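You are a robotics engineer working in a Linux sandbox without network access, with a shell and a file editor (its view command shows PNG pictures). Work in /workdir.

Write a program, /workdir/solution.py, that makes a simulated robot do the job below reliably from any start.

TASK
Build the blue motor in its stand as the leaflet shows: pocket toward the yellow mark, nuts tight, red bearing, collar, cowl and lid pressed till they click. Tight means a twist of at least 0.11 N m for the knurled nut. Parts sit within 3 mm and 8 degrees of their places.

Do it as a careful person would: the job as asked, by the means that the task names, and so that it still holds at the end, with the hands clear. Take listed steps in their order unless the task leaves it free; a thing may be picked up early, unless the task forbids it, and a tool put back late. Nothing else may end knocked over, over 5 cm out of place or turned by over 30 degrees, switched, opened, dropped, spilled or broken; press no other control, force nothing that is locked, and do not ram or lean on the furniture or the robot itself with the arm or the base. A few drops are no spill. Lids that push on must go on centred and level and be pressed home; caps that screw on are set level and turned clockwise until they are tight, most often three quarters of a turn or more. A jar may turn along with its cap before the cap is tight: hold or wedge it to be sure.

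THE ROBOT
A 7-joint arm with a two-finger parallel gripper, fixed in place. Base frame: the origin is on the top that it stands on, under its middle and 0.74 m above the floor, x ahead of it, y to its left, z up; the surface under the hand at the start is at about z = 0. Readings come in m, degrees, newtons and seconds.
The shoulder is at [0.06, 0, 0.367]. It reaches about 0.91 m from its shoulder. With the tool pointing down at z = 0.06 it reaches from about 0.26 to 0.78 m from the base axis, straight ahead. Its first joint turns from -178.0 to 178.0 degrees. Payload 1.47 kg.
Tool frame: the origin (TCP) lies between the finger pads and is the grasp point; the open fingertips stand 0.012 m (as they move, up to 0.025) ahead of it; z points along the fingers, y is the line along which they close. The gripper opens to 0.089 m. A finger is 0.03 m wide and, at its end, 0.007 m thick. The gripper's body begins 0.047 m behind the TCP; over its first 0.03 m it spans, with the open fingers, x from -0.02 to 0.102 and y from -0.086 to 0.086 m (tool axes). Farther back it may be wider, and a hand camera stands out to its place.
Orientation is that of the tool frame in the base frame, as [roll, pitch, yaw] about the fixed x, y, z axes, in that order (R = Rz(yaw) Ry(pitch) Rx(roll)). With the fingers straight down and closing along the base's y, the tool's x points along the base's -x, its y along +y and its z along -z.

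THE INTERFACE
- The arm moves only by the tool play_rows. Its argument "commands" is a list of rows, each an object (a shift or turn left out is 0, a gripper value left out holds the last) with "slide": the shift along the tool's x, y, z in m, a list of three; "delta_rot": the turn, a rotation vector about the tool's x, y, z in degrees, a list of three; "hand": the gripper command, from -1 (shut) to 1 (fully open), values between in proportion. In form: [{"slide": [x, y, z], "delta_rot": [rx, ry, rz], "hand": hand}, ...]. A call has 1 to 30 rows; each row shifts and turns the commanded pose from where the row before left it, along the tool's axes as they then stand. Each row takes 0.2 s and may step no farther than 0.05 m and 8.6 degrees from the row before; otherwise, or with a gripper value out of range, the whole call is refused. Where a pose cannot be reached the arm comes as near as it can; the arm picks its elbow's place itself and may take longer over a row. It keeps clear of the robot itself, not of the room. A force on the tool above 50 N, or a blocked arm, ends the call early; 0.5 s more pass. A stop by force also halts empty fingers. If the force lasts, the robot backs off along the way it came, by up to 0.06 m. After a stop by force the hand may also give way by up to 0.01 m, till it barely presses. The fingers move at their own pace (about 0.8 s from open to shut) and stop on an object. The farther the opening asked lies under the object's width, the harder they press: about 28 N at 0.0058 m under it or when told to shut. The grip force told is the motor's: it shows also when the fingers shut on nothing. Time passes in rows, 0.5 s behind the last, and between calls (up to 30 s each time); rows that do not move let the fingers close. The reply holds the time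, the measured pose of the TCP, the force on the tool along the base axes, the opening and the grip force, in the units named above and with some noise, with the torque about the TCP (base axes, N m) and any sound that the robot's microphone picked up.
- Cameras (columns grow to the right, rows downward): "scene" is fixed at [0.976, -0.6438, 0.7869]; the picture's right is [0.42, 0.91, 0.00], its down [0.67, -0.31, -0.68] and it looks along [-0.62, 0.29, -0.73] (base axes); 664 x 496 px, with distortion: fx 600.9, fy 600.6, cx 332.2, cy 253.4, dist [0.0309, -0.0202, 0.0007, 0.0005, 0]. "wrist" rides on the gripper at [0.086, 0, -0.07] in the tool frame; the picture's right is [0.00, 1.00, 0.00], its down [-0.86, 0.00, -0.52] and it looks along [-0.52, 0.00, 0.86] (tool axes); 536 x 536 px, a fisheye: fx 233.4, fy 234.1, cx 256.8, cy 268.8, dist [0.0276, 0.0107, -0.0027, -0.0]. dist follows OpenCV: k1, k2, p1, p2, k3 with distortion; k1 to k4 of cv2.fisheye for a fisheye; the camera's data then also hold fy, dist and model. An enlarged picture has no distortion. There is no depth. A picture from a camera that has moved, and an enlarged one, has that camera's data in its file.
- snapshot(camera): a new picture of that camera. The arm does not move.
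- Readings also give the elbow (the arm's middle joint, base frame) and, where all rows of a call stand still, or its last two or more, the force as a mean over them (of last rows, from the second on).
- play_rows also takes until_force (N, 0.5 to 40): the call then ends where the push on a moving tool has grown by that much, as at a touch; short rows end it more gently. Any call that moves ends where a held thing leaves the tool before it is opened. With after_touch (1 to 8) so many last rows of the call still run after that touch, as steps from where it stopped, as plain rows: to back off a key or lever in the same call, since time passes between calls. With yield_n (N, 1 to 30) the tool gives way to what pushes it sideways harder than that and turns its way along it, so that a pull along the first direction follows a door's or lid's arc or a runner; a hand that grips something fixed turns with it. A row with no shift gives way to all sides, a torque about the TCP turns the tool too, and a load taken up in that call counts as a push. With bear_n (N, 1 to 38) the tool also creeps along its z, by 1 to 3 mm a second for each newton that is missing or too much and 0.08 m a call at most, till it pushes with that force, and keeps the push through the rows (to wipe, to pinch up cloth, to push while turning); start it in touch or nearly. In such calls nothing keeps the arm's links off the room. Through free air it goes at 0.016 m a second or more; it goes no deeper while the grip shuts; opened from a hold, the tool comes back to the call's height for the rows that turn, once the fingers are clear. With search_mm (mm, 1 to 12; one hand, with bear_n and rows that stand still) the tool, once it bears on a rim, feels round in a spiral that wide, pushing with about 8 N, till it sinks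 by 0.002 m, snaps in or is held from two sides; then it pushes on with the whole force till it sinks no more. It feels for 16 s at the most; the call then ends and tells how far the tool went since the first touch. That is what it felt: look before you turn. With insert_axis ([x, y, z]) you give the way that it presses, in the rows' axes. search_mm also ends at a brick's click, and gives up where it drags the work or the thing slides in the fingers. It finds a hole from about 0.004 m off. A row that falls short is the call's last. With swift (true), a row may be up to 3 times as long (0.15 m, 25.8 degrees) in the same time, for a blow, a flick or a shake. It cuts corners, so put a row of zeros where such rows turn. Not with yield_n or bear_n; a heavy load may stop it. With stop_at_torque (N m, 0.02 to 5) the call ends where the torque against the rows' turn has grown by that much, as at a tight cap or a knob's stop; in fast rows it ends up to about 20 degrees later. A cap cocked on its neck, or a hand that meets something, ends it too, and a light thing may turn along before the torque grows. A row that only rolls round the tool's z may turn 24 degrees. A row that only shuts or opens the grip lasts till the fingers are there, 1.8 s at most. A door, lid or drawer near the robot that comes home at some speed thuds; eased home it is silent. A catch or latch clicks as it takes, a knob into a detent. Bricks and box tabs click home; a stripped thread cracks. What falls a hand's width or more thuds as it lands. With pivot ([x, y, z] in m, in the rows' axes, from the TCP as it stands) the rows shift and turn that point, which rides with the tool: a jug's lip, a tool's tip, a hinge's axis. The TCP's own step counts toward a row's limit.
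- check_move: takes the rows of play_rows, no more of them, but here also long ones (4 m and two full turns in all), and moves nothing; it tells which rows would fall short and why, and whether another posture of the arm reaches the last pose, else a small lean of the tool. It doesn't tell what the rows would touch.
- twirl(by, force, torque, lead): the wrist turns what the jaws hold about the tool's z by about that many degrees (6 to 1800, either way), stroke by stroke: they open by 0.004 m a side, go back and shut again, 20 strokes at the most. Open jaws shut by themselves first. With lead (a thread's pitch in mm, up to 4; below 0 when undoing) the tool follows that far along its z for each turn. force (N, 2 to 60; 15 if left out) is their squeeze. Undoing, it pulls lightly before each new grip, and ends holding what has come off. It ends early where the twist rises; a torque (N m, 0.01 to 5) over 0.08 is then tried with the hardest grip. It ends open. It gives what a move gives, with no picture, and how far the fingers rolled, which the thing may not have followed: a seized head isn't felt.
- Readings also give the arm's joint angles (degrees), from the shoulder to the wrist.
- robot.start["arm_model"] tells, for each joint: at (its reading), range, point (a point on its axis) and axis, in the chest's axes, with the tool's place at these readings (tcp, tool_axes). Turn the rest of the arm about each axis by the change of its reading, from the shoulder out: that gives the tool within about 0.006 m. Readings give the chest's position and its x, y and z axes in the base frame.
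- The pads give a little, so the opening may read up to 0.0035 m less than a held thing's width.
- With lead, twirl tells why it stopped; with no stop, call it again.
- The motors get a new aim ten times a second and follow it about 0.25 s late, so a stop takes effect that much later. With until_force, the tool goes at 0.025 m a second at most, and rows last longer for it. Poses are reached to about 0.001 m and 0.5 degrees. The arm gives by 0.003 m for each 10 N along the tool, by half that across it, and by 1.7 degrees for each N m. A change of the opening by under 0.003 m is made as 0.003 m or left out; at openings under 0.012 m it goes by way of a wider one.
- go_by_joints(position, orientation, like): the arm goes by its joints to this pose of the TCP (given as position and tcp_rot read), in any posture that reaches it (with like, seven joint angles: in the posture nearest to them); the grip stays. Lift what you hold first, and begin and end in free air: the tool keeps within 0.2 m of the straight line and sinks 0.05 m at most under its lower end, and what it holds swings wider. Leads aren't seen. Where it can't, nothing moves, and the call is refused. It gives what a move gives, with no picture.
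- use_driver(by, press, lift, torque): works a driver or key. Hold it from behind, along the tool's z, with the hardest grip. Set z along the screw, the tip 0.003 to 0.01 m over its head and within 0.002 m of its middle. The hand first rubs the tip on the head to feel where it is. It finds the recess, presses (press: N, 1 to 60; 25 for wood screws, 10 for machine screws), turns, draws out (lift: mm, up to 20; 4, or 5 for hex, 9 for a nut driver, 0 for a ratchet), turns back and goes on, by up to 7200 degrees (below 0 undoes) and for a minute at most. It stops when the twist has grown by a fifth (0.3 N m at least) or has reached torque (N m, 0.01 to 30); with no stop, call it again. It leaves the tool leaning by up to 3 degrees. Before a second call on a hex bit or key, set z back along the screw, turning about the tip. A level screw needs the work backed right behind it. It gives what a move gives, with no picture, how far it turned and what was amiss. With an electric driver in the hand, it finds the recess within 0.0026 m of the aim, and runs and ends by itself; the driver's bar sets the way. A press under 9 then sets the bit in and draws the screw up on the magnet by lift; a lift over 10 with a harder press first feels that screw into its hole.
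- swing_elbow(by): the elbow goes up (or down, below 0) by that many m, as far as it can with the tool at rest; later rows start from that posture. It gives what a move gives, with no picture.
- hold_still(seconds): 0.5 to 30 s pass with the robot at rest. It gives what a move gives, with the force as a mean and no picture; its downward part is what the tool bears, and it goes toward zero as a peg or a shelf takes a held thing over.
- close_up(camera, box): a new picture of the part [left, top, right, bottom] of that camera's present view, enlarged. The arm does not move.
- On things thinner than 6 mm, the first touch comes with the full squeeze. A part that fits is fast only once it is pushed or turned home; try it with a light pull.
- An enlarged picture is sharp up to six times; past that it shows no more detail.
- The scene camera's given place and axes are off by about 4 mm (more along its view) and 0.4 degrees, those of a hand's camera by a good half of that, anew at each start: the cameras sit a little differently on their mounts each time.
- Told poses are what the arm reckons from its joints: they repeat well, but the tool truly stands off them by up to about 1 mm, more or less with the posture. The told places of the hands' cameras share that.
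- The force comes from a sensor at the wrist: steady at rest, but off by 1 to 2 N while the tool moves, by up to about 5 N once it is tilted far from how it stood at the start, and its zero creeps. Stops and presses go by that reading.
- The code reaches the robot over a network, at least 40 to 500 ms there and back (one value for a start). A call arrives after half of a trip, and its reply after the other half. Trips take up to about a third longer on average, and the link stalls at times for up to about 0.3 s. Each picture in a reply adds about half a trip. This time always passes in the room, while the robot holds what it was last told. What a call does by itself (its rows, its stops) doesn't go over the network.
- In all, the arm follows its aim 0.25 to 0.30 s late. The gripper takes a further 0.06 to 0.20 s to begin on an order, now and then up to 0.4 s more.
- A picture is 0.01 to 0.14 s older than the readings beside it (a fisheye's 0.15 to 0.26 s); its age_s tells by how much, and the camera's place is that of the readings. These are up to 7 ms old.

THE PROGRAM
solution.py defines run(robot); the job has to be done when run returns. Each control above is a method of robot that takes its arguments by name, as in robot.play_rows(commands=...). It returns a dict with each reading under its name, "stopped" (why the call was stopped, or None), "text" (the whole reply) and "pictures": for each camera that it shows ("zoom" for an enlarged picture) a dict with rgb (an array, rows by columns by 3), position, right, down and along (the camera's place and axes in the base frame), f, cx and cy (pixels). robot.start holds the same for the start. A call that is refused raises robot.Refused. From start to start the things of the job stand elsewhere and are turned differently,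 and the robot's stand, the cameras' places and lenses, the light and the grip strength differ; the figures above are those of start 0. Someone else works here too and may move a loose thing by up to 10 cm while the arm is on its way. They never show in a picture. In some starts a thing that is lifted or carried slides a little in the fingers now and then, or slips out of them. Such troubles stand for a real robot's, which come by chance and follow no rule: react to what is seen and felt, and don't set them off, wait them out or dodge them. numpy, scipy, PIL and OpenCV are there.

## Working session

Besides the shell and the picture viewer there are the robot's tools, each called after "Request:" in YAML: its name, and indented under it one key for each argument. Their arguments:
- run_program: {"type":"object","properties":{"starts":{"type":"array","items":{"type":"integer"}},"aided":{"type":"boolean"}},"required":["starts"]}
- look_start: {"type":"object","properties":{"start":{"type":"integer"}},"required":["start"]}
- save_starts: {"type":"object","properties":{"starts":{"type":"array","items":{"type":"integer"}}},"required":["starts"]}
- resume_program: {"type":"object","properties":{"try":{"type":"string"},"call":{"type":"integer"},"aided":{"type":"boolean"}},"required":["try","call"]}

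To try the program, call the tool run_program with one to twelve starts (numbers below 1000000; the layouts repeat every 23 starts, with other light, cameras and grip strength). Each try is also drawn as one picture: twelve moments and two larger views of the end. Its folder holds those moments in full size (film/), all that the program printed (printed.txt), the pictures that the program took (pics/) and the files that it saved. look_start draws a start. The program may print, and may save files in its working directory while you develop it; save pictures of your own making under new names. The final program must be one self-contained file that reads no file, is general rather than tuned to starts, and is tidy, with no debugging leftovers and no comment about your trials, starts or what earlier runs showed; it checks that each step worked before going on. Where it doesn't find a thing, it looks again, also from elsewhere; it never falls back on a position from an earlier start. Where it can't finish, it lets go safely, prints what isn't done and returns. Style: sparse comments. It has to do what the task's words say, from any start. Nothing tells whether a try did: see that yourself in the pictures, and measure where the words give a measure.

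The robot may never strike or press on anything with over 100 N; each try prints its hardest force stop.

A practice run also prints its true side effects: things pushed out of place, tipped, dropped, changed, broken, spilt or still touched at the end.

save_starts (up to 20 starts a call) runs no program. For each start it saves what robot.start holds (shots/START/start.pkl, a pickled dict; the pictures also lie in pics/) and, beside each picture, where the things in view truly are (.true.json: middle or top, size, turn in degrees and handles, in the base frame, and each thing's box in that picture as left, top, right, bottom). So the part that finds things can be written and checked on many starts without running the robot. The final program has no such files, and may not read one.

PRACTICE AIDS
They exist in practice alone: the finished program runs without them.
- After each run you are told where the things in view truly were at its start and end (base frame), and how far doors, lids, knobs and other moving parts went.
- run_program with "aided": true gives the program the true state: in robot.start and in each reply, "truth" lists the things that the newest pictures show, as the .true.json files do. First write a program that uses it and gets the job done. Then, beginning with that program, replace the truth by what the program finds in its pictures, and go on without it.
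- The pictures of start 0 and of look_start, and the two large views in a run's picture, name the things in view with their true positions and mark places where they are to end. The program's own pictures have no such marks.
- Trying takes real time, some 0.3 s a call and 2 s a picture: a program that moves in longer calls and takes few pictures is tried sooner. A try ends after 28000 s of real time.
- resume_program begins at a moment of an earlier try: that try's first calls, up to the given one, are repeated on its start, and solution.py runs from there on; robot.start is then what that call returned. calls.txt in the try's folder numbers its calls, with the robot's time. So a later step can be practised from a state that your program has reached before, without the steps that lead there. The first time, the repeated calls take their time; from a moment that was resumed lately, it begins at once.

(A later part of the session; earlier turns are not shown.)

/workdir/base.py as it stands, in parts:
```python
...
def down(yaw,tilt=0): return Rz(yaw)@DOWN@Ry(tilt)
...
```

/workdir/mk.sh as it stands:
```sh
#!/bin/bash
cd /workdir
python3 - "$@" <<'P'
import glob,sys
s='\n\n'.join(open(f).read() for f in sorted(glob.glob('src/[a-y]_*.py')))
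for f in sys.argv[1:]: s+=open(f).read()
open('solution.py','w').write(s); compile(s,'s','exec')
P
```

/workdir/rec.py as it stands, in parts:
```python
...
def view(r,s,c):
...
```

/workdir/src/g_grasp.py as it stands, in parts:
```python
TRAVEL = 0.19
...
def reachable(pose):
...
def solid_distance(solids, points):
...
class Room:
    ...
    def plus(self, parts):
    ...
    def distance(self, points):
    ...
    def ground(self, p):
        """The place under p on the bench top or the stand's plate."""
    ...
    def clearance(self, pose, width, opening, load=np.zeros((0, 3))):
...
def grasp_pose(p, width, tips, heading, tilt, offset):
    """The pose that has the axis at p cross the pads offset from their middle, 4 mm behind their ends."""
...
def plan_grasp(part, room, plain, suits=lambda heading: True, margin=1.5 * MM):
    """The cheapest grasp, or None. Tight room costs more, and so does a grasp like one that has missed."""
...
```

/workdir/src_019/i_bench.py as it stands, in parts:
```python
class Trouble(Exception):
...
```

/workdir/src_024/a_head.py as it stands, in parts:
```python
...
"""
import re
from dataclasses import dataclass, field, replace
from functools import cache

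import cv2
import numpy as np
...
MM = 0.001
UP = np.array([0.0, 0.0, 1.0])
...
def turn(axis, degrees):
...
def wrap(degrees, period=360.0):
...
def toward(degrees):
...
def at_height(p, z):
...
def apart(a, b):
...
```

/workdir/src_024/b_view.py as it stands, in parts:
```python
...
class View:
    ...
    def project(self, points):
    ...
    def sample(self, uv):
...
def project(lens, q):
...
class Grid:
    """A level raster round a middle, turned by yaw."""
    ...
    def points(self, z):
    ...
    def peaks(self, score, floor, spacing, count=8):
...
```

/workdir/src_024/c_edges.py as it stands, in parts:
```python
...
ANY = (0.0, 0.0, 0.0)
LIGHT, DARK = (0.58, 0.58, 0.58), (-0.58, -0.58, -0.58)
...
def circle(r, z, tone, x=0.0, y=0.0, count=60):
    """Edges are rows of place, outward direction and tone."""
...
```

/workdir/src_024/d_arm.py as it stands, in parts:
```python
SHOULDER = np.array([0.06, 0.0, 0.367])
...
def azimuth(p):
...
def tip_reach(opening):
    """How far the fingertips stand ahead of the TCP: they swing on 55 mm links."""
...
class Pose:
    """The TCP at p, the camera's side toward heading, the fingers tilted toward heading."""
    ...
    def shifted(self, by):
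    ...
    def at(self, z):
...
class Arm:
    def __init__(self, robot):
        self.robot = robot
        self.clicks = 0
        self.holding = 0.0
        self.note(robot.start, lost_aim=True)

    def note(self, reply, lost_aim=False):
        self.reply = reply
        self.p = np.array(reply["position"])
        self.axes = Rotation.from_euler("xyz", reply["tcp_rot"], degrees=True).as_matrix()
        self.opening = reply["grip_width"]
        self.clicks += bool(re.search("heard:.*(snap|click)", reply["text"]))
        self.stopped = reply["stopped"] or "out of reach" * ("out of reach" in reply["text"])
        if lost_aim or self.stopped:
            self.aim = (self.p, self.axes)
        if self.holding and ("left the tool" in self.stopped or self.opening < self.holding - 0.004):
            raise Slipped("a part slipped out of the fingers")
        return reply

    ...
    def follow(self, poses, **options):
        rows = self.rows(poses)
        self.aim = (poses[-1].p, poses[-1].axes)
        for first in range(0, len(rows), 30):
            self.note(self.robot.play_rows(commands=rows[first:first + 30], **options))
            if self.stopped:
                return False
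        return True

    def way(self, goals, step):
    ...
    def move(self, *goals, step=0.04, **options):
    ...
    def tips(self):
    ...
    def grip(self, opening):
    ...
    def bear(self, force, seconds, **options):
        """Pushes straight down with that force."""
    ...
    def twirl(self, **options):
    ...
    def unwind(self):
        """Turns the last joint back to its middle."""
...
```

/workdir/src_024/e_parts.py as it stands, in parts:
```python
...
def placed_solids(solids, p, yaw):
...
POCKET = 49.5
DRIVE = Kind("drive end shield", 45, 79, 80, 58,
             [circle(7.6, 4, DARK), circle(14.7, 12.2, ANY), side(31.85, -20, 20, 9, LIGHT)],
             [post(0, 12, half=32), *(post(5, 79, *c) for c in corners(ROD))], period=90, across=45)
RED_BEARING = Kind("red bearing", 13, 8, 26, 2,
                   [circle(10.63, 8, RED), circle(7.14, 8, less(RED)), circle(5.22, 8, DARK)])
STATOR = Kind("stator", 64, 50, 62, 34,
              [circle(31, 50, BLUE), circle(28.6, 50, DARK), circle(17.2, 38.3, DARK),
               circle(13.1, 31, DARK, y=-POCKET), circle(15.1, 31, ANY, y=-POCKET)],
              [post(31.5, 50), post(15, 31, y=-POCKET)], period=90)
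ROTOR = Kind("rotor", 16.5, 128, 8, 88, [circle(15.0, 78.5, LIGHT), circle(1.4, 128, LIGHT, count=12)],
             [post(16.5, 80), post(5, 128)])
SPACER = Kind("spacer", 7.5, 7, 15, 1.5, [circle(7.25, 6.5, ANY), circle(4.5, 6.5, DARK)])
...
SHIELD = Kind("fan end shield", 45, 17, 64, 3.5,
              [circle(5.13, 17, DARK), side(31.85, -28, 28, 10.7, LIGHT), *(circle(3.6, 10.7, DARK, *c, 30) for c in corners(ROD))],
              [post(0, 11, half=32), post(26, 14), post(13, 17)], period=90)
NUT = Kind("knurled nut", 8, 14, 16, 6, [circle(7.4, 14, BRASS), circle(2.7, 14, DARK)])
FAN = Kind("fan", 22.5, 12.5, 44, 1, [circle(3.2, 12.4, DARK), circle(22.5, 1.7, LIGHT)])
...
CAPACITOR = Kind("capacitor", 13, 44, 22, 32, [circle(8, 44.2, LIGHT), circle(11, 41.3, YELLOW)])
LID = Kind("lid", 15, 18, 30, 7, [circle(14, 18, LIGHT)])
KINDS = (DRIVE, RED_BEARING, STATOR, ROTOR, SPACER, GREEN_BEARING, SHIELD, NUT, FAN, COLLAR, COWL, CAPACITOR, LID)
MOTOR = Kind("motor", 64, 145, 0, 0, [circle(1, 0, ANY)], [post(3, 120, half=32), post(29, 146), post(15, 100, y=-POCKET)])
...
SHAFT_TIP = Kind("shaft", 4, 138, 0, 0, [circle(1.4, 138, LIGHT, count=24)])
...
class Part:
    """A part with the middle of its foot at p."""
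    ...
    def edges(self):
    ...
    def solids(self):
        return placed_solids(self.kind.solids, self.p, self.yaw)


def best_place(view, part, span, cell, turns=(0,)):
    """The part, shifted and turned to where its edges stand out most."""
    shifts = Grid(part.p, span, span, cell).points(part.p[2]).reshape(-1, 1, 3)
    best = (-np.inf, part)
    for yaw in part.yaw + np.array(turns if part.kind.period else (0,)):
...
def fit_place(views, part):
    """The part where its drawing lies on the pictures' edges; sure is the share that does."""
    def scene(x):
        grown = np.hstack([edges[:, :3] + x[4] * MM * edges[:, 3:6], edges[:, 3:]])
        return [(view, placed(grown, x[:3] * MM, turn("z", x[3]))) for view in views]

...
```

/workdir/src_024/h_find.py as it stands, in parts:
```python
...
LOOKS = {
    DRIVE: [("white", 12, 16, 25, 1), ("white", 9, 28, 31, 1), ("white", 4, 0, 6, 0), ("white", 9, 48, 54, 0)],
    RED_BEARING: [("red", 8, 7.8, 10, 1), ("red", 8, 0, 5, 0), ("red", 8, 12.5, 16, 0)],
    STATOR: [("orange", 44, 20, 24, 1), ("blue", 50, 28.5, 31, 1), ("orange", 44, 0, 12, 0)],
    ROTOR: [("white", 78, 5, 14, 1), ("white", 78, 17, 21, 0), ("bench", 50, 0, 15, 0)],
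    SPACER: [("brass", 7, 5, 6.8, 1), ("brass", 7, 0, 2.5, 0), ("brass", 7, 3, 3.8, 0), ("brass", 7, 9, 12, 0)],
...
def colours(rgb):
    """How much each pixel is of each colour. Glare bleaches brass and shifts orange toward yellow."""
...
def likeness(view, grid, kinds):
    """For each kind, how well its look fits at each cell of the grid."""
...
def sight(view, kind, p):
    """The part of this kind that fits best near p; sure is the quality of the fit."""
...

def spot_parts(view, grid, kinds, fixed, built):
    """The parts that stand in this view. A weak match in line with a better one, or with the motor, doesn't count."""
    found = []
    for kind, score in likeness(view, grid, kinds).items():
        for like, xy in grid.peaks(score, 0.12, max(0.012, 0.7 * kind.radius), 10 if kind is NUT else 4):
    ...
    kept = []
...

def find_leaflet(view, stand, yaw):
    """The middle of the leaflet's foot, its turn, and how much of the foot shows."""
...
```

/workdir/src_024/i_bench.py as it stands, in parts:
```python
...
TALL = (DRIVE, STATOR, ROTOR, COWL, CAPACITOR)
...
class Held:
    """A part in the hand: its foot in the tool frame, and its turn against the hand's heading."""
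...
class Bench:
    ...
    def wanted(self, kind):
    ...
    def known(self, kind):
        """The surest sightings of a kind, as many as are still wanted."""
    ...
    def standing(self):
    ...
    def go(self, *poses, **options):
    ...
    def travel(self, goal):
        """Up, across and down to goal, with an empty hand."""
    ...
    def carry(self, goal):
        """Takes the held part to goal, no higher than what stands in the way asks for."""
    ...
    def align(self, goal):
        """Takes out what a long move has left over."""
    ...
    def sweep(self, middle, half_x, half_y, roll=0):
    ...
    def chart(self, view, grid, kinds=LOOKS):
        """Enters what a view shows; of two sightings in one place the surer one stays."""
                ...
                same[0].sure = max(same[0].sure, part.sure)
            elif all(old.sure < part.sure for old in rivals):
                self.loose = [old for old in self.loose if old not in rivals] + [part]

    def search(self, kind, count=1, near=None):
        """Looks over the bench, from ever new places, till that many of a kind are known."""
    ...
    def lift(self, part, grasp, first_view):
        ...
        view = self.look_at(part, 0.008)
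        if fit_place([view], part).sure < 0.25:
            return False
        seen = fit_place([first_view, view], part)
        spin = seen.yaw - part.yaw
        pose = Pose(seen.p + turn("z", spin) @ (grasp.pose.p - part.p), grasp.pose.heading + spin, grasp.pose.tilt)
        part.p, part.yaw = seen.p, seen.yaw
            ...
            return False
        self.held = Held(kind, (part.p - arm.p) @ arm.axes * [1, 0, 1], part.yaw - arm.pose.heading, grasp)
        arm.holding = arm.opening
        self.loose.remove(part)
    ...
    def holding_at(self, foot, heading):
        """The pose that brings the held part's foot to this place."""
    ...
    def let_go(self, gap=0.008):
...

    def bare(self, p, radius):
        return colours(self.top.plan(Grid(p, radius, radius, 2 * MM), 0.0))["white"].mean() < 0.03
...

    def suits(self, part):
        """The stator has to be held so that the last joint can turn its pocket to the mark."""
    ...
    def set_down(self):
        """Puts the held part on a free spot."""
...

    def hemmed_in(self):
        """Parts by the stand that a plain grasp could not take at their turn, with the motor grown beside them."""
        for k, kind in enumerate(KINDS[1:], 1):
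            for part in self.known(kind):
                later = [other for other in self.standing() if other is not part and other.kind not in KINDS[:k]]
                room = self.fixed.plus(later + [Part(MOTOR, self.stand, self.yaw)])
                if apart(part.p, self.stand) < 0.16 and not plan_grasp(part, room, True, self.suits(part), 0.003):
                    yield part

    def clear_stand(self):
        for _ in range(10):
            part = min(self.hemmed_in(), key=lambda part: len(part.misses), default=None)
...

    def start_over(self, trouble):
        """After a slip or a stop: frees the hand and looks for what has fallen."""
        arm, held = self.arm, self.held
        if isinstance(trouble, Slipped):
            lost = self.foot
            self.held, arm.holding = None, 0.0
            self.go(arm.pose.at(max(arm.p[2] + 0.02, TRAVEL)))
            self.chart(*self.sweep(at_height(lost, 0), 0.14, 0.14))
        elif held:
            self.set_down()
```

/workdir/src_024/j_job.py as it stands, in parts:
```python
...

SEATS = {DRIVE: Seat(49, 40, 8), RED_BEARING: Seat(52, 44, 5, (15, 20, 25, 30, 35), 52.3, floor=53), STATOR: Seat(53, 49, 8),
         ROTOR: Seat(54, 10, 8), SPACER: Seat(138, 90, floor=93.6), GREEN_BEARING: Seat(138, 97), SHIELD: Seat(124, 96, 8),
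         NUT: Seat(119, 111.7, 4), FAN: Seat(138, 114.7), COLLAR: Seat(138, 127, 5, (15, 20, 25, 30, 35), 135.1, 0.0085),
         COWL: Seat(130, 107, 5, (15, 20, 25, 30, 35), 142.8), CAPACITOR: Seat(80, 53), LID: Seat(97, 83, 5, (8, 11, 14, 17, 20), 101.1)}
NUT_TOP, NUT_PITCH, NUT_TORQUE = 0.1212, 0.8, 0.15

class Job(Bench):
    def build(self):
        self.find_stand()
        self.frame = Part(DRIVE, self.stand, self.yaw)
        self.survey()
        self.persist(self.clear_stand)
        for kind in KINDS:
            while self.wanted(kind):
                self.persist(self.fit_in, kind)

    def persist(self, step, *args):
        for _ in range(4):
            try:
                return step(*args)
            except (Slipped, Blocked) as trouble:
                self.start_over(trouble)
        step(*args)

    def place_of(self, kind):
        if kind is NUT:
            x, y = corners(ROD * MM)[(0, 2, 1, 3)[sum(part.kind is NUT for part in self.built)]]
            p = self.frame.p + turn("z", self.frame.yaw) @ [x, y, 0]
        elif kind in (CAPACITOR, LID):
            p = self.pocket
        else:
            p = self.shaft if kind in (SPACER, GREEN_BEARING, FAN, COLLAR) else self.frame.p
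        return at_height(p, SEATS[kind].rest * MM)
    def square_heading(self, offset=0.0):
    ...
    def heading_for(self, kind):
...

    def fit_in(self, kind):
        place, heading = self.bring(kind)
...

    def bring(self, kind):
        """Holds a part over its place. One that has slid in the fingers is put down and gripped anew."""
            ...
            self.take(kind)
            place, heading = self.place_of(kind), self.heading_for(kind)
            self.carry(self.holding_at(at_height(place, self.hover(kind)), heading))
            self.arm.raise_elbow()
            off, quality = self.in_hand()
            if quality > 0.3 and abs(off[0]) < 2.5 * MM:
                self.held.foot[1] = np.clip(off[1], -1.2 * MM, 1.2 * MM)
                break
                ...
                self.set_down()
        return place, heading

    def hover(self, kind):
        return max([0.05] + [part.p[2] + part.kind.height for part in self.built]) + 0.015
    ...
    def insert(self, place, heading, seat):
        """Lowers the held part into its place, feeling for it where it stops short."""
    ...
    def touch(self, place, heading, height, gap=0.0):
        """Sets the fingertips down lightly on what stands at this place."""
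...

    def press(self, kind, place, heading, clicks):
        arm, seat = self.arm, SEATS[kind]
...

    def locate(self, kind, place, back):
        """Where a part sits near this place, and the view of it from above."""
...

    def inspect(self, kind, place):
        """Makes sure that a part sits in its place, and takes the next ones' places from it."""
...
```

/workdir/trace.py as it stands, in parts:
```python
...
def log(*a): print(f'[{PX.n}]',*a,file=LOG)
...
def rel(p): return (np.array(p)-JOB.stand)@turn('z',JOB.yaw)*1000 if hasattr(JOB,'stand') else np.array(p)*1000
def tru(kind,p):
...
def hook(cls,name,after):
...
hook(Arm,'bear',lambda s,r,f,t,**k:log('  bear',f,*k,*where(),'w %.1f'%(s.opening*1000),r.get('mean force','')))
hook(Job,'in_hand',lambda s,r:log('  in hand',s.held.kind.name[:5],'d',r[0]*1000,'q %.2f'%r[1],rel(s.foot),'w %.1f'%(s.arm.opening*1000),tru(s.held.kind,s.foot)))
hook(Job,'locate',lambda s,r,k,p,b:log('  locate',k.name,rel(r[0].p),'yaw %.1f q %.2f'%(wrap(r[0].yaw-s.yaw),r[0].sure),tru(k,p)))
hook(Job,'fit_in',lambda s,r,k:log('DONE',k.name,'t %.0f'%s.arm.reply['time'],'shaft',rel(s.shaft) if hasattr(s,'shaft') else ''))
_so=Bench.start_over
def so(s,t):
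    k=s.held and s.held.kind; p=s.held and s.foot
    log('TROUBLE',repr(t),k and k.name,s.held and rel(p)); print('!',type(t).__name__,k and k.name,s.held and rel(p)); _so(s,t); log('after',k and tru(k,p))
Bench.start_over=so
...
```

View /workdir/v/a.png

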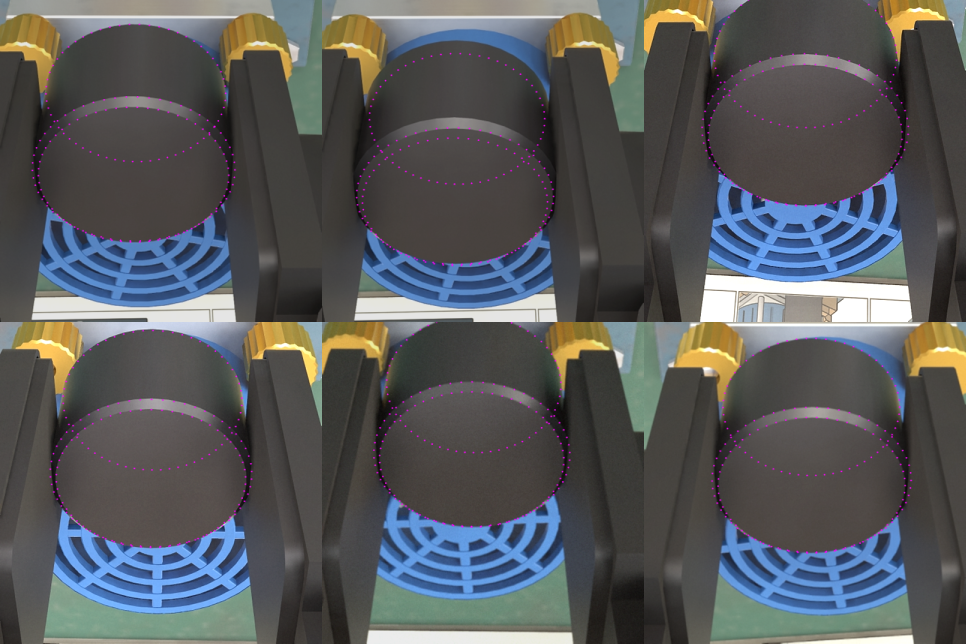

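```bash
cd /workdir && cat > ed.py <<'P'
def sub(f,a,b):
    f='/workdir/'+f if '.' in f else [x for x in __import__('glob').glob(f'/workdir/src/{f}_*.py')][0]
    s=open(f).read(); assert s.count(a)==1,(f,a,s.count(a)); open(f,'w').write(s.replace(a,b))
def between(f,a,b,new):
    f='/workdir/'+f if '.' in f else [x for x in __import__('glob').glob(f'/workdir/src/{f}_*.py')][0]
    s=open(f).read(); assert s.count(a)==1,(f,a,s.count(a)); i=s.index(a); j=s.index(b,i) if b else len(s); open(f,'w').write(s[:i]+new+s[j:])
P
python3 - <<'P'
from ed import *
sub('e','[circle(14, 18, LIGHT)]','[circle(14, 18, ANY), circle(15, 17, ANY)]')
sub('e','circle(1.4, 128, LIGHT, count=12)','circle(1.4, 128, LIGHT, count=24)')
sub('e','edges[:, :3] + x[4] * MM * edges[:, 3:6]','edges[:, :3] + 0.5 * MM * np.tanh(2 * x[4]) * edges[:, 3:6]')
sub('e','''        return placed_solids(self.kind.solids, self.p, self.yaw)
''','''        return placed_solids(self.kind.solids, self.p, self.yaw)

    @property
    def footprint(self):
        cells = Grid(self.p, 0.07, 0.07, 0.004, self.yaw).points(self.p[2] + MM).reshape(-1, 3)
        return cells[solid_distance(self.solids, cells) < 0.002]
''')
sub('d','''            if self.stopped:
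                return False
        return True
''','''            if "left the tool" in self.stopped:  # the empty fingers have let go of what they touched
                return self.follow(poses[np.argmin([np.linalg.norm(pose.p - self.p) for pose in poses]):], **options)
            if self.stopped:
                return False
        return True
''')
between('h','def spot_parts','def find_leaflet','''def in_line(view, part, room):
    """Whether the line of sight to a part meets something in the room, before or behind it."""
    ray = part.p + LOOKS[part.kind][0][1] * MM * UP - view.origin
    line = view.origin + ray * (part.p[2] + np.arange(1, 150, 2)[:, None] * MM - view.origin[2]) / ray[2]
    return room.distance(line).min() <= 0


def spot_parts(view, grid, kinds, fixed, built):
    """The parts that stand in this view. A weak match in line with a better one, or with the motor, doesn't count."""
    found = []
    for kind, score in likeness(view, grid, kinds).items():
        for like, xy in grid.peaks(score, 0.12, max(0.012, 0.7 * kind.radius), 10 if kind is NUT else 4):
            if fixed.distance(fixed.ground(xy)[None] + MM * UP)[0] > 0:
                found.append(sight(view, kind, fixed.ground(xy)))
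                found[-1].sure *= np.sqrt(like)
    kept = []
    for part in sorted(found, key=lambda part: -part.sure):
        room = fixed.plus(built + kept)
        foot = part.p + MM * UP + circle(0.3 * part.kind.width / MM, 0, ANY, count=8)[:, :3]
        if part.sure > 0.3 and room.distance(foot).min() > 0 and (part.sure > 0.5 or not in_line(view, part, room)):
            kept.append(part)
    return kept


''')
sub('i','''            elif all(old.sure < part.sure for old in rivals):
''','''            elif all(old.sure < part.sure for old in rivals):
                surer = self.fixed.plus(self.built + [old for old in self.standing() if old.sure > part.sure])
                part.doubts += part.kind in TALL and in_line(view, part, surer)
''')
sub('i','''        if fit_place([view], part).sure < 0.25:
            return False
''','''        if fit_place([view], part).sure < 0.25:
            part.doubts += 1
            return False
''')
sub('i','''        spin = seen.yaw - part.yaw
''','''        spin = seen.yaw - part.yaw
''')
sub('i','''        self.held = Held(kind, (part.p - arm.p) @ arm.axes * [1, 0, 1], part.yaw - arm.pose.heading, grasp)
''','''        yaw = part.yaw - arm.pose.heading
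        squared = wrap(yaw, 90) if kind is SHIELD else 0.0
        self.held = Held(kind, (part.p - arm.p) @ arm.axes * [1, 0, 1], yaw - squared, grasp)
''')
between('i','    def bare(','    def suits','''    def is_bare(self, part):
        return colours(self.top.sample(self.top.project(part.footprint)[None]))["white"].mean() < 0.03

    def free_spots(self, part, grasp):
        """Bare places near a part where this grasp can set it down and a plain one can take it up later."""
        kind = part.kind
        room = self.room(part).plus([Part(MOTOR, self.stand, self.yaw)])
        spots = Grid(self.stand, 0.33, 0.18, 0.015, self.yaw).points(0).reshape(-1, 3)
        radius = np.linalg.norm(spots[:, :2] - SHOULDER[:2], axis=1)
        gap = np.minimum(room.distance(spots + MM * UP) - min(kind.radius, 0.04), 0.035)
        good = (radius > 0.27) & (radius < 0.66) & (gap > 0.006) & (np.linalg.norm(spots - self.stand, axis=1) > 0.11)
        spots, cost = spots[good], (np.linalg.norm(spots - part.p, axis=1) - 15 * gap)[good]
        for spare, twists in ((0.014, (0,)), (0.01, (-30, 30, -60, 60, -90, 90)), (0.005, (0, -45, 45, -90, 90))):
            for spot, twist in product(spots[np.argsort(cost)], twists):
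                spin = azimuth(spot) - azimuth(part.p) + twist
                pose = Pose(spot + turn("z", spin) @ (grasp.pose.p - part.p), grasp.pose.heading + spin, grasp.pose.tilt)
                there = Part(kind, spot, part.yaw + spin)
                if reachable(pose) and room.distance(there.footprint).min() > spare and self.is_bare(there) \\
                        and self.room(part).clearance(pose, grasp.width, grasp.opening) > spare / 2 \\
                        and plan_grasp(there, room, True, self.suits(there), spare / 2):
                    yield spot, pose.heading

''')
sub('a','from functools import cache\n','from functools import cache\nfrom itertools import product\n')
between('i','    def hemmed_in','    def clear_stand','''    def hemmed_in(self):
        """Parts that the grown motor would keep the hand from taking at their turn."""
        motor = self.fixed.plus([Part(MOTOR, self.stand, self.yaw)])
        for k, kind in enumerate(KINDS[1:], 1):
            for part in self.known(kind):
                room = motor.plus(other for other in self.standing() if other is not part and other.kind not in KINDS[:k])
                if not (plan_grasp(part, room, True, self.suits(part), 0.003) if apart(part.p, self.stand) < 0.16
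                        else plan_grasp(part, motor, False, margin=0.005)):
                    yield part

''')
P
grep -n "def solid_distance" src/*.py
```

```text
src/g_grasp.py:35:def solid_distance(solids, points):
```

```bash
cd /workdir && sed -n 390,402p runs/023_start0/calls.txt && cat > exp4.py <<'P'


def run(robot):
    a=Arm(robot)
    def say(r): print(np.round(a.p*1000,1),'tips %.1f'%(a.tips[2]*1000),np.round(r['tcp_rot'],1),'w %.1f'%(a.opening*1000),r.get('mean force'),r.get('fingers rolled'),r['stopped'],r['joint angles'][6])
    say(a.reply)
    for _ in range(4): say(a.twirl(by=1800, lead=0.8, torque=0.15, force=15))
P
./mk.sh exp4.py
```

```text
390 721.4 s close_up
391 722.8 s play_rows
392 723.9 s play_rows
393 725.1 s play_rows
394 727.4 s play_rows
395 728.6 s play_rows
396 732.3 s play_rows
397 793.2 s twirl
398 862.1 s twirl
399 887.8 s twirl
400 899.2 s twirl
401 900.4 s play_rows
402 902.0 s play_rows
```

Request:
resume_program:
  try: "023_start0"
  call: 396

```text
start 0: the program ran to its end; ended at 899 s after 4 calls; force stops 0; side effects: none; picture: runs/026_start0/film.png
truly, at the start (base frame, m): drive end shield middle [0.232, -0.139, 0.04], turned 130.0 degrees; blue motor stator middle [0.117, -0.186, 0.025], turned -27.0 degrees; cage rotor middle [0.388, -0.349, 0.064], turned -56.0 degrees; bearing spacer middle [0.622, -0.367, 0.004], turned -162.0 degrees; green sealed bearing middle [0.708, -0.28, 0.004], turned 99.0 degrees; fan end shield middle [0.7, -0.354, 0.009], turned -89.0 degrees; cooling fan middle [0.468, -0.056, 0.006], turned -32.0 degrees; little yellow capacitor middle [0.503, -0.25, 0.022], turned 134.0 degrees; red sealed bearing middle [0.46, -0.371, 0.004], turned -106.0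 degrees; knurled nut middle [0.487, -0.313, 0.007], turned -172.0 degrees; knurled nut middle [0.277, -0.411, 0.007], turned 16.0 degrees; knurled nut middle [0.532, -0.424, 0.007], turned -74.0 degrees; knurled nut middle [0.141, -0.415, 0.007], turned -118.0 degrees; fan collar middle [0.323, -0.165, 0.004], turned 43.0 degrees; blue fan cowl middle [0.571, -0.299, 0.018], turned -66.0 degrees; pocket lid middle [0.285, -0.31, 0.009], turned 15.0 degrees
truly, at the end (base frame, m): drive end shield middle [0.4, -0.225, 0.08], turned 89.0 degrees; blue motor stator middle [0.399, -0.242, 0.074], turned -1.0 degrees; cage rotor middle [0.4, -0.225, 0.074], turned -10.0 degrees; fan end shield middle [0.4, -0.225, 0.107], turned -91.0 degrees; cooling fan middle [0.468, -0.056, 0.006], turned -32.0 degrees; little yellow capacitor middle [0.503, -0.25, 0.022], turned 134.0 degrees; knurled nut middle [0.427, -0.199, 0.114], turned 156.0 degrees; knurled nut middle [0.277, -0.411, 0.007], turned 16.0 degrees; knurled nut middle [0.532, -0.424, 0.007], turned -74.0 degrees; knurled nut middle [0.141, -0.415, 0.007], turned -118.0 degrees; fan collar middle [0.355, -0.105, 0.004], turned 55.0 degrees; blue fan cowl middle [0.571, -0.299, 0.018], turned -66.0 degrees; pocket lid middle [0.285, -0.31, 0.009], turned 15.0 degrees; rotor rest middle [0.56, -0.165, 0.024], turned 0.0 degrees; leaflet middle [0.363, 0.099, 0.133], turned -3.0 degrees
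[ 425.  -198.1  143.1] tips 118.1 [179.8  -0.2  -0.3] w 16.0 [-0.8, 0.81, 2.31] None None -27.9
[ 425.8 -198.4  141.6] tips 116.7 [179.5   0.3 169.4] w 24.9 [0.02, 0.34, 0.22] 1090.0 None 152.3
[ 425.2 -198.1  140.1] tips 115.2 [179.2   0.7 128.8] w 24.9 [0.04, 0.39, 0.31] 1120.0 None 175.3
[ 425.5 -198.   140.4] tips 115.5 [-179.5   -0.8  -56. ] w 24.9 [0.1, 0.26, 0.24] 55.0 the twist at the wrist rose to the torque asked for 18.8
[ 426.4 -198.   140.1] tips 115.2 [-179.5   -0.9  -62.2] w 24.9 [0.01, 0.08, 0.32] 2.0 the twist at the wrist rose to the torque asked for 24.8
```

```bash
cd /workdir && python3 - <<'P'
from ed import *
sub('d','''        self.clicks = 0
''','''        self.clicked = False
''')
sub('d','self.clicks += bool(','self.clicked |= bool(')
sub('a','import re\n','import re\nfrom contextlib import suppress\n')
sub('j','''(15, 20, 25, 30, 35), 52.3''','FIRM, 52.3')
sub('j','''(15, 20, 25, 30, 35), 135.1''','FIRM, 135.1')
sub('j','''(15, 20, 25, 30, 35), 142.8''','FIRM, 142.8')
sub('j','SEATS = {','FIRM = (15, 20, 25, 30, 34, 38)\nSEATS = {')
between('j','    def build(self):','    def place_of','''    def build(self):
        self.persist(self.find_stand)
        self.frame = Part(DRIVE, self.stand, self.yaw)
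        self.persist(self.survey)
        self.persist(self.clear_stand)
        for kind in KINDS:
            for _ in range(self.wanted(kind) + 2):
                if self.wanted(kind):
                    self.persist(self.put_in, kind)
                    self.persist(self.finish, self.built[-1])
            if self.wanted(kind):
                raise Trouble(f"the {kind.name} does not stay in its place")
            self.done.append(kind)

    def persist(self, step, *args):
        trouble = None
        for _ in range(7):
            try:
                self.start_over(trouble)
                return step(*args)
            except (Slipped, Blocked) as new:
                trouble = new
        raise trouble

''')
between('j','    def fit_in(self, kind):','    def bring','''    def put_in(self, kind):
        place, heading = self.bring(kind)
        self.arm.clicked = False
        self.insert(place, heading, SEATS[kind])
        self.built.append(Part(kind, place, self.frame.yaw))

    def finish(self, part):
        """Lets go of a part in its place, makes it fast and checks it. One that is not there counts as loose again."""
        kind = part.kind
        if kind is NUT:
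            self.screw_down(part)
            return
        if self.held:
            self.let_go()
        if SEATS[kind].presses:
            self.press(part)
        seen = self.inspect(part)
        if seen is None:
            self.built.remove(part)
        elif kind is STATOR:
            self.straighten(seen)

''')
between('j','    def press(self','    def locate','''    def press(self, part):
        arm, seat = self.arm, SEATS[part.kind]
        for _ in range(3):
            self.touch(part.p, self.heading_for(part.kind), seat.home * MM + 0.002, seat.gap)
            for force in seat.presses:
                if not arm.clicked and arm.tips[2] / MM > seat.home - 3:
                    arm.bear(force, 2.4, yield_n=8)
            height = arm.tips[2] / MM - seat.home
            self.go(arm.pose.shifted(0.01 * UP), step=0.005)
            if height < (2.5 if arm.clicked else 0.3):
                return
            arm.clicked, part = False, self.inspect(part) or part
        raise Trouble(f"the {part.kind.name} does not click home")

    def straighten(self, stator):
        """Twists the stator in its seat till its pocket faces the mark."""
        for _ in range(3):
            askew = wrap(stator.yaw - self.yaw)
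            if abs(askew) < 2:
                return
            pose = grasp_pose(stator.p, STATOR.width, STATOR.tips, self.square_heading() + askew, 0, 0)
            self.travel(pose.at(TRAVEL))
            self.arm.grip(STATOR.width + 0.01)
            self.go(pose, step=0.005, until_force=10)
            self.arm.grip(0)
            self.go(Pose(self.arm.p, pose.heading - askew))
            self.arm.grip(STATOR.width + 0.01)
            stator = self.inspect(stator) or stator
        if abs(wrap(stator.yaw - self.yaw)) > 6:
            raise Trouble("the pocket does not face the mark")

    def screw_down(self, nut):
        """Twirls a nut till it stops twice at the torque, and feels that it has come all the way down."""
        arm = self.arm
        self.held, arm.holding = None, 0.0
        for _ in range(3):
            arm.grip(NUT.width + 0.009)
            if apart(arm.p, nut.p) > 0.005:
                self.travel(Pose(at_height(nut.p, TRAVEL), self.square_heading()))
            stops = 0
            for tips in (117.5, 116, *[115.2] * 5):
                if stops < 2:
                    arm.grip(NUT.width + 0.009)
                    pose = Pose(at_height(nut.p, tips * MM + tip_reach(NUT.width)), arm.pose.heading)
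                    arm.move(pose, step=0.004, until_force=8)
                    self.align(pose.at(arm.p[2]))
                    stop = arm.twirl(by=1800, lead=NUT_PITCH, torque=NUT_TORQUE, force=15)["stopped"] or ""
                    twist = re.search(r"([\\d.]+) N m", stop)
                    stops = stops + 1 if "rose to the torque" in stop or twist and float(twist[1]) > 0.125 else 0
            arm.grip(NUT.width + 0.009)
            self.go(arm.pose.shifted(0.015 * UP), step=0.005)
            self.go(arm.pose.at(TRAVEL))
            arm.unwind()
            self.touch(nut.p, self.square_heading(), NUT_TOP)
            height = arm.tips[2] - NUT_TOP
            self.go(arm.pose.shifted(0.01 * UP), step=0.005)
            if height < -0.0015:
                self.built.remove(nut)
            if height < -0.0015 or height < 0.0012 and stops == 2:
                return
        raise Trouble("a nut is not tight")

''')
between('j','    def inspect(self',None,'''    def inspect(self, fitted):
        """The part as it sits in its place, or None. The next ones' places are taken from it."""
        kind = fitted.kind
        for back in (0.0, 0.02, -0.015):
            part, view = self.locate(kind, fitted.p, back)
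            if part.sure > 0.3:
                break
        else:
            return None
        if kind in (DRIVE, SHIELD):
            self.frame = part
        elif kind is RED_BEARING:
            self.frame.p = part.p
        elif kind is STATOR:
            self.pocket = part.p - POCKET * MM * toward(part.yaw + 90)
        elif kind is CAPACITOR:
            self.pocket = part.p
        if kind in (ROTOR, SPACER, SHIELD, FAN):
            tip = fit_place([view], best_place(view, Part(SHAFT_TIP, at_height(part.p, 0)), 2 * MM, 0.25 * MM))
            self.shaft = tip.p if tip.sure > 0.6 else part.p
        return part


def run(robot):
    job = Job(robot)
    try:
        job.build()
    except (Trouble, robot.Refused) as trouble:
        print(f"Stopped: {trouble}. Not done:", ", ".join(kind.name for kind in KINDS if kind not in job.done))
    with suppress(Trouble, robot.Refused):
        job.withdraw()
''')
sub('j','''class Job(Bench):
''','''class Job(Bench):
    def __init__(self, robot):
        super().__init__(robot)
        self.done = []

''')
sub('j','''                self.held.foot[1] = np.clip(off[1], -1.2 * MM, 1.2 * MM)''','''                self.held.foot[1] = np.clip(off[1], -1.8 * MM, 1.8 * MM)''')
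between('i','    def start_over',None,'''    def start_over(self, trouble):
        """After a slip or a stop: frees the hand and looks for what has fallen."""
        arm = self.arm
        if isinstance(trouble, Slipped):
            lost = self.foot
            self.held, arm.holding = None, 0.0
            self.go(arm.pose.at(max(arm.p[2] + 0.02, TRAVEL)))
            self.chart(*self.sweep(at_height(lost, 0), 0.14, 0.14))
        elif trouble and self.held:
            self.set_down()

    def withdraw(self):
        """Puts down what the hand still holds and takes the hand clear."""
        with suppress(Trouble):
            if self.held:
                self.set_down()
        self.arm.holding = 0.0
        if self.held:
            self.arm.move(self.arm.pose.shifted(-self.foot[2] * UP), step=0.003, until_force=3)
            self.let_go()
        self.go(self.arm.pose.at(0.3))
''')
# trace
sub('trace.py',"hook(Job,'fit_in',lambda s,r,k:log('DONE',k.name,","hook(Job,'finish',lambda s,r,k:log('DONE' if k in s.built else 'NOT THERE',k.kind.name,")
sub('trace.py',"""def so(s,t):
""","""def so(s,t):
    if t is None: return
""")
sub('trace.py',"'w %.1f'%(s.arm.opening*1000),tru(s.held.kind,s.foot)))","'w %.1f'%(s.arm.opening*1000),'cam',((PX.last['pictures']['zoom']['position']-s.arm.p)@s.arm.axes-s.eye.place)*1000,tru(s.held.kind,s.foot)))")
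sub('trace.py',"hook(Job,'in_hand'","hook(Arm,'twirl',lambda s,r,**k:log('  screw',rel(s.tips),r.get('fingers rolled'),r['stopped']))\nhook(Job,'in_hand'")
P
./mk.sh trace.py; python3 t7.py | grep "^2 "; grep -n "def wanted" -A2 src/i_bench.py
```

```text
2 drive e r0.21 t-8 h-24 c80; spacer r0.49 NONE; green b r0.74 t10 h10 c10; fan end r0.83 NONE; fan r0.75 t20 h0 c25; collar r0.73 t10 h0 c25
23:    def wanted(self, kind):
24-        return (4 if kind is NUT else 1) - sum(part.kind is kind for part in self.built) - bool(self.held and self.held.kind is kind)
25-
```

```bash
cd /workdir && python3 - <<'P'
from ed import *
sub('j','''        place, heading = self.bring(kind)
        self.arm.clicked = False
        self.insert(place, heading, SEATS[kind])
        self.built.append(Part(kind, place, self.frame.yaw))
''','''        """Gets a part into its place, where it may also have dropped from the fingers."""
        try:
            heading = self.bring(kind)
            self.insert(self.place_of(kind), heading, SEATS[kind])
        except Slipped:
            if self.held.kind is not kind or apart(self.foot, self.place_of(kind)) > 0.006:
                raise
            self.held, self.arm.holding = None, 0.0
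        self.built.append(Part(kind, self.place_of(kind), self.frame.yaw))
''')
sub('j','''            place, heading = self.place_of(kind), self.heading_for(kind)
            self.carry(self.holding_at(at_height(place, self.hover(kind)), heading))
''','''            self.arm.clicked, heading = False, self.heading_for(kind)
            self.carry(self.holding_at(at_height(self.place_of(kind), self.hover()), heading))
''')
sub('j','        return place, heading\n','        return heading\n')
sub('j','def hover(self, kind)','def hover(self)')
P
./mk.sh trace.py
```

```text
(no output)
```

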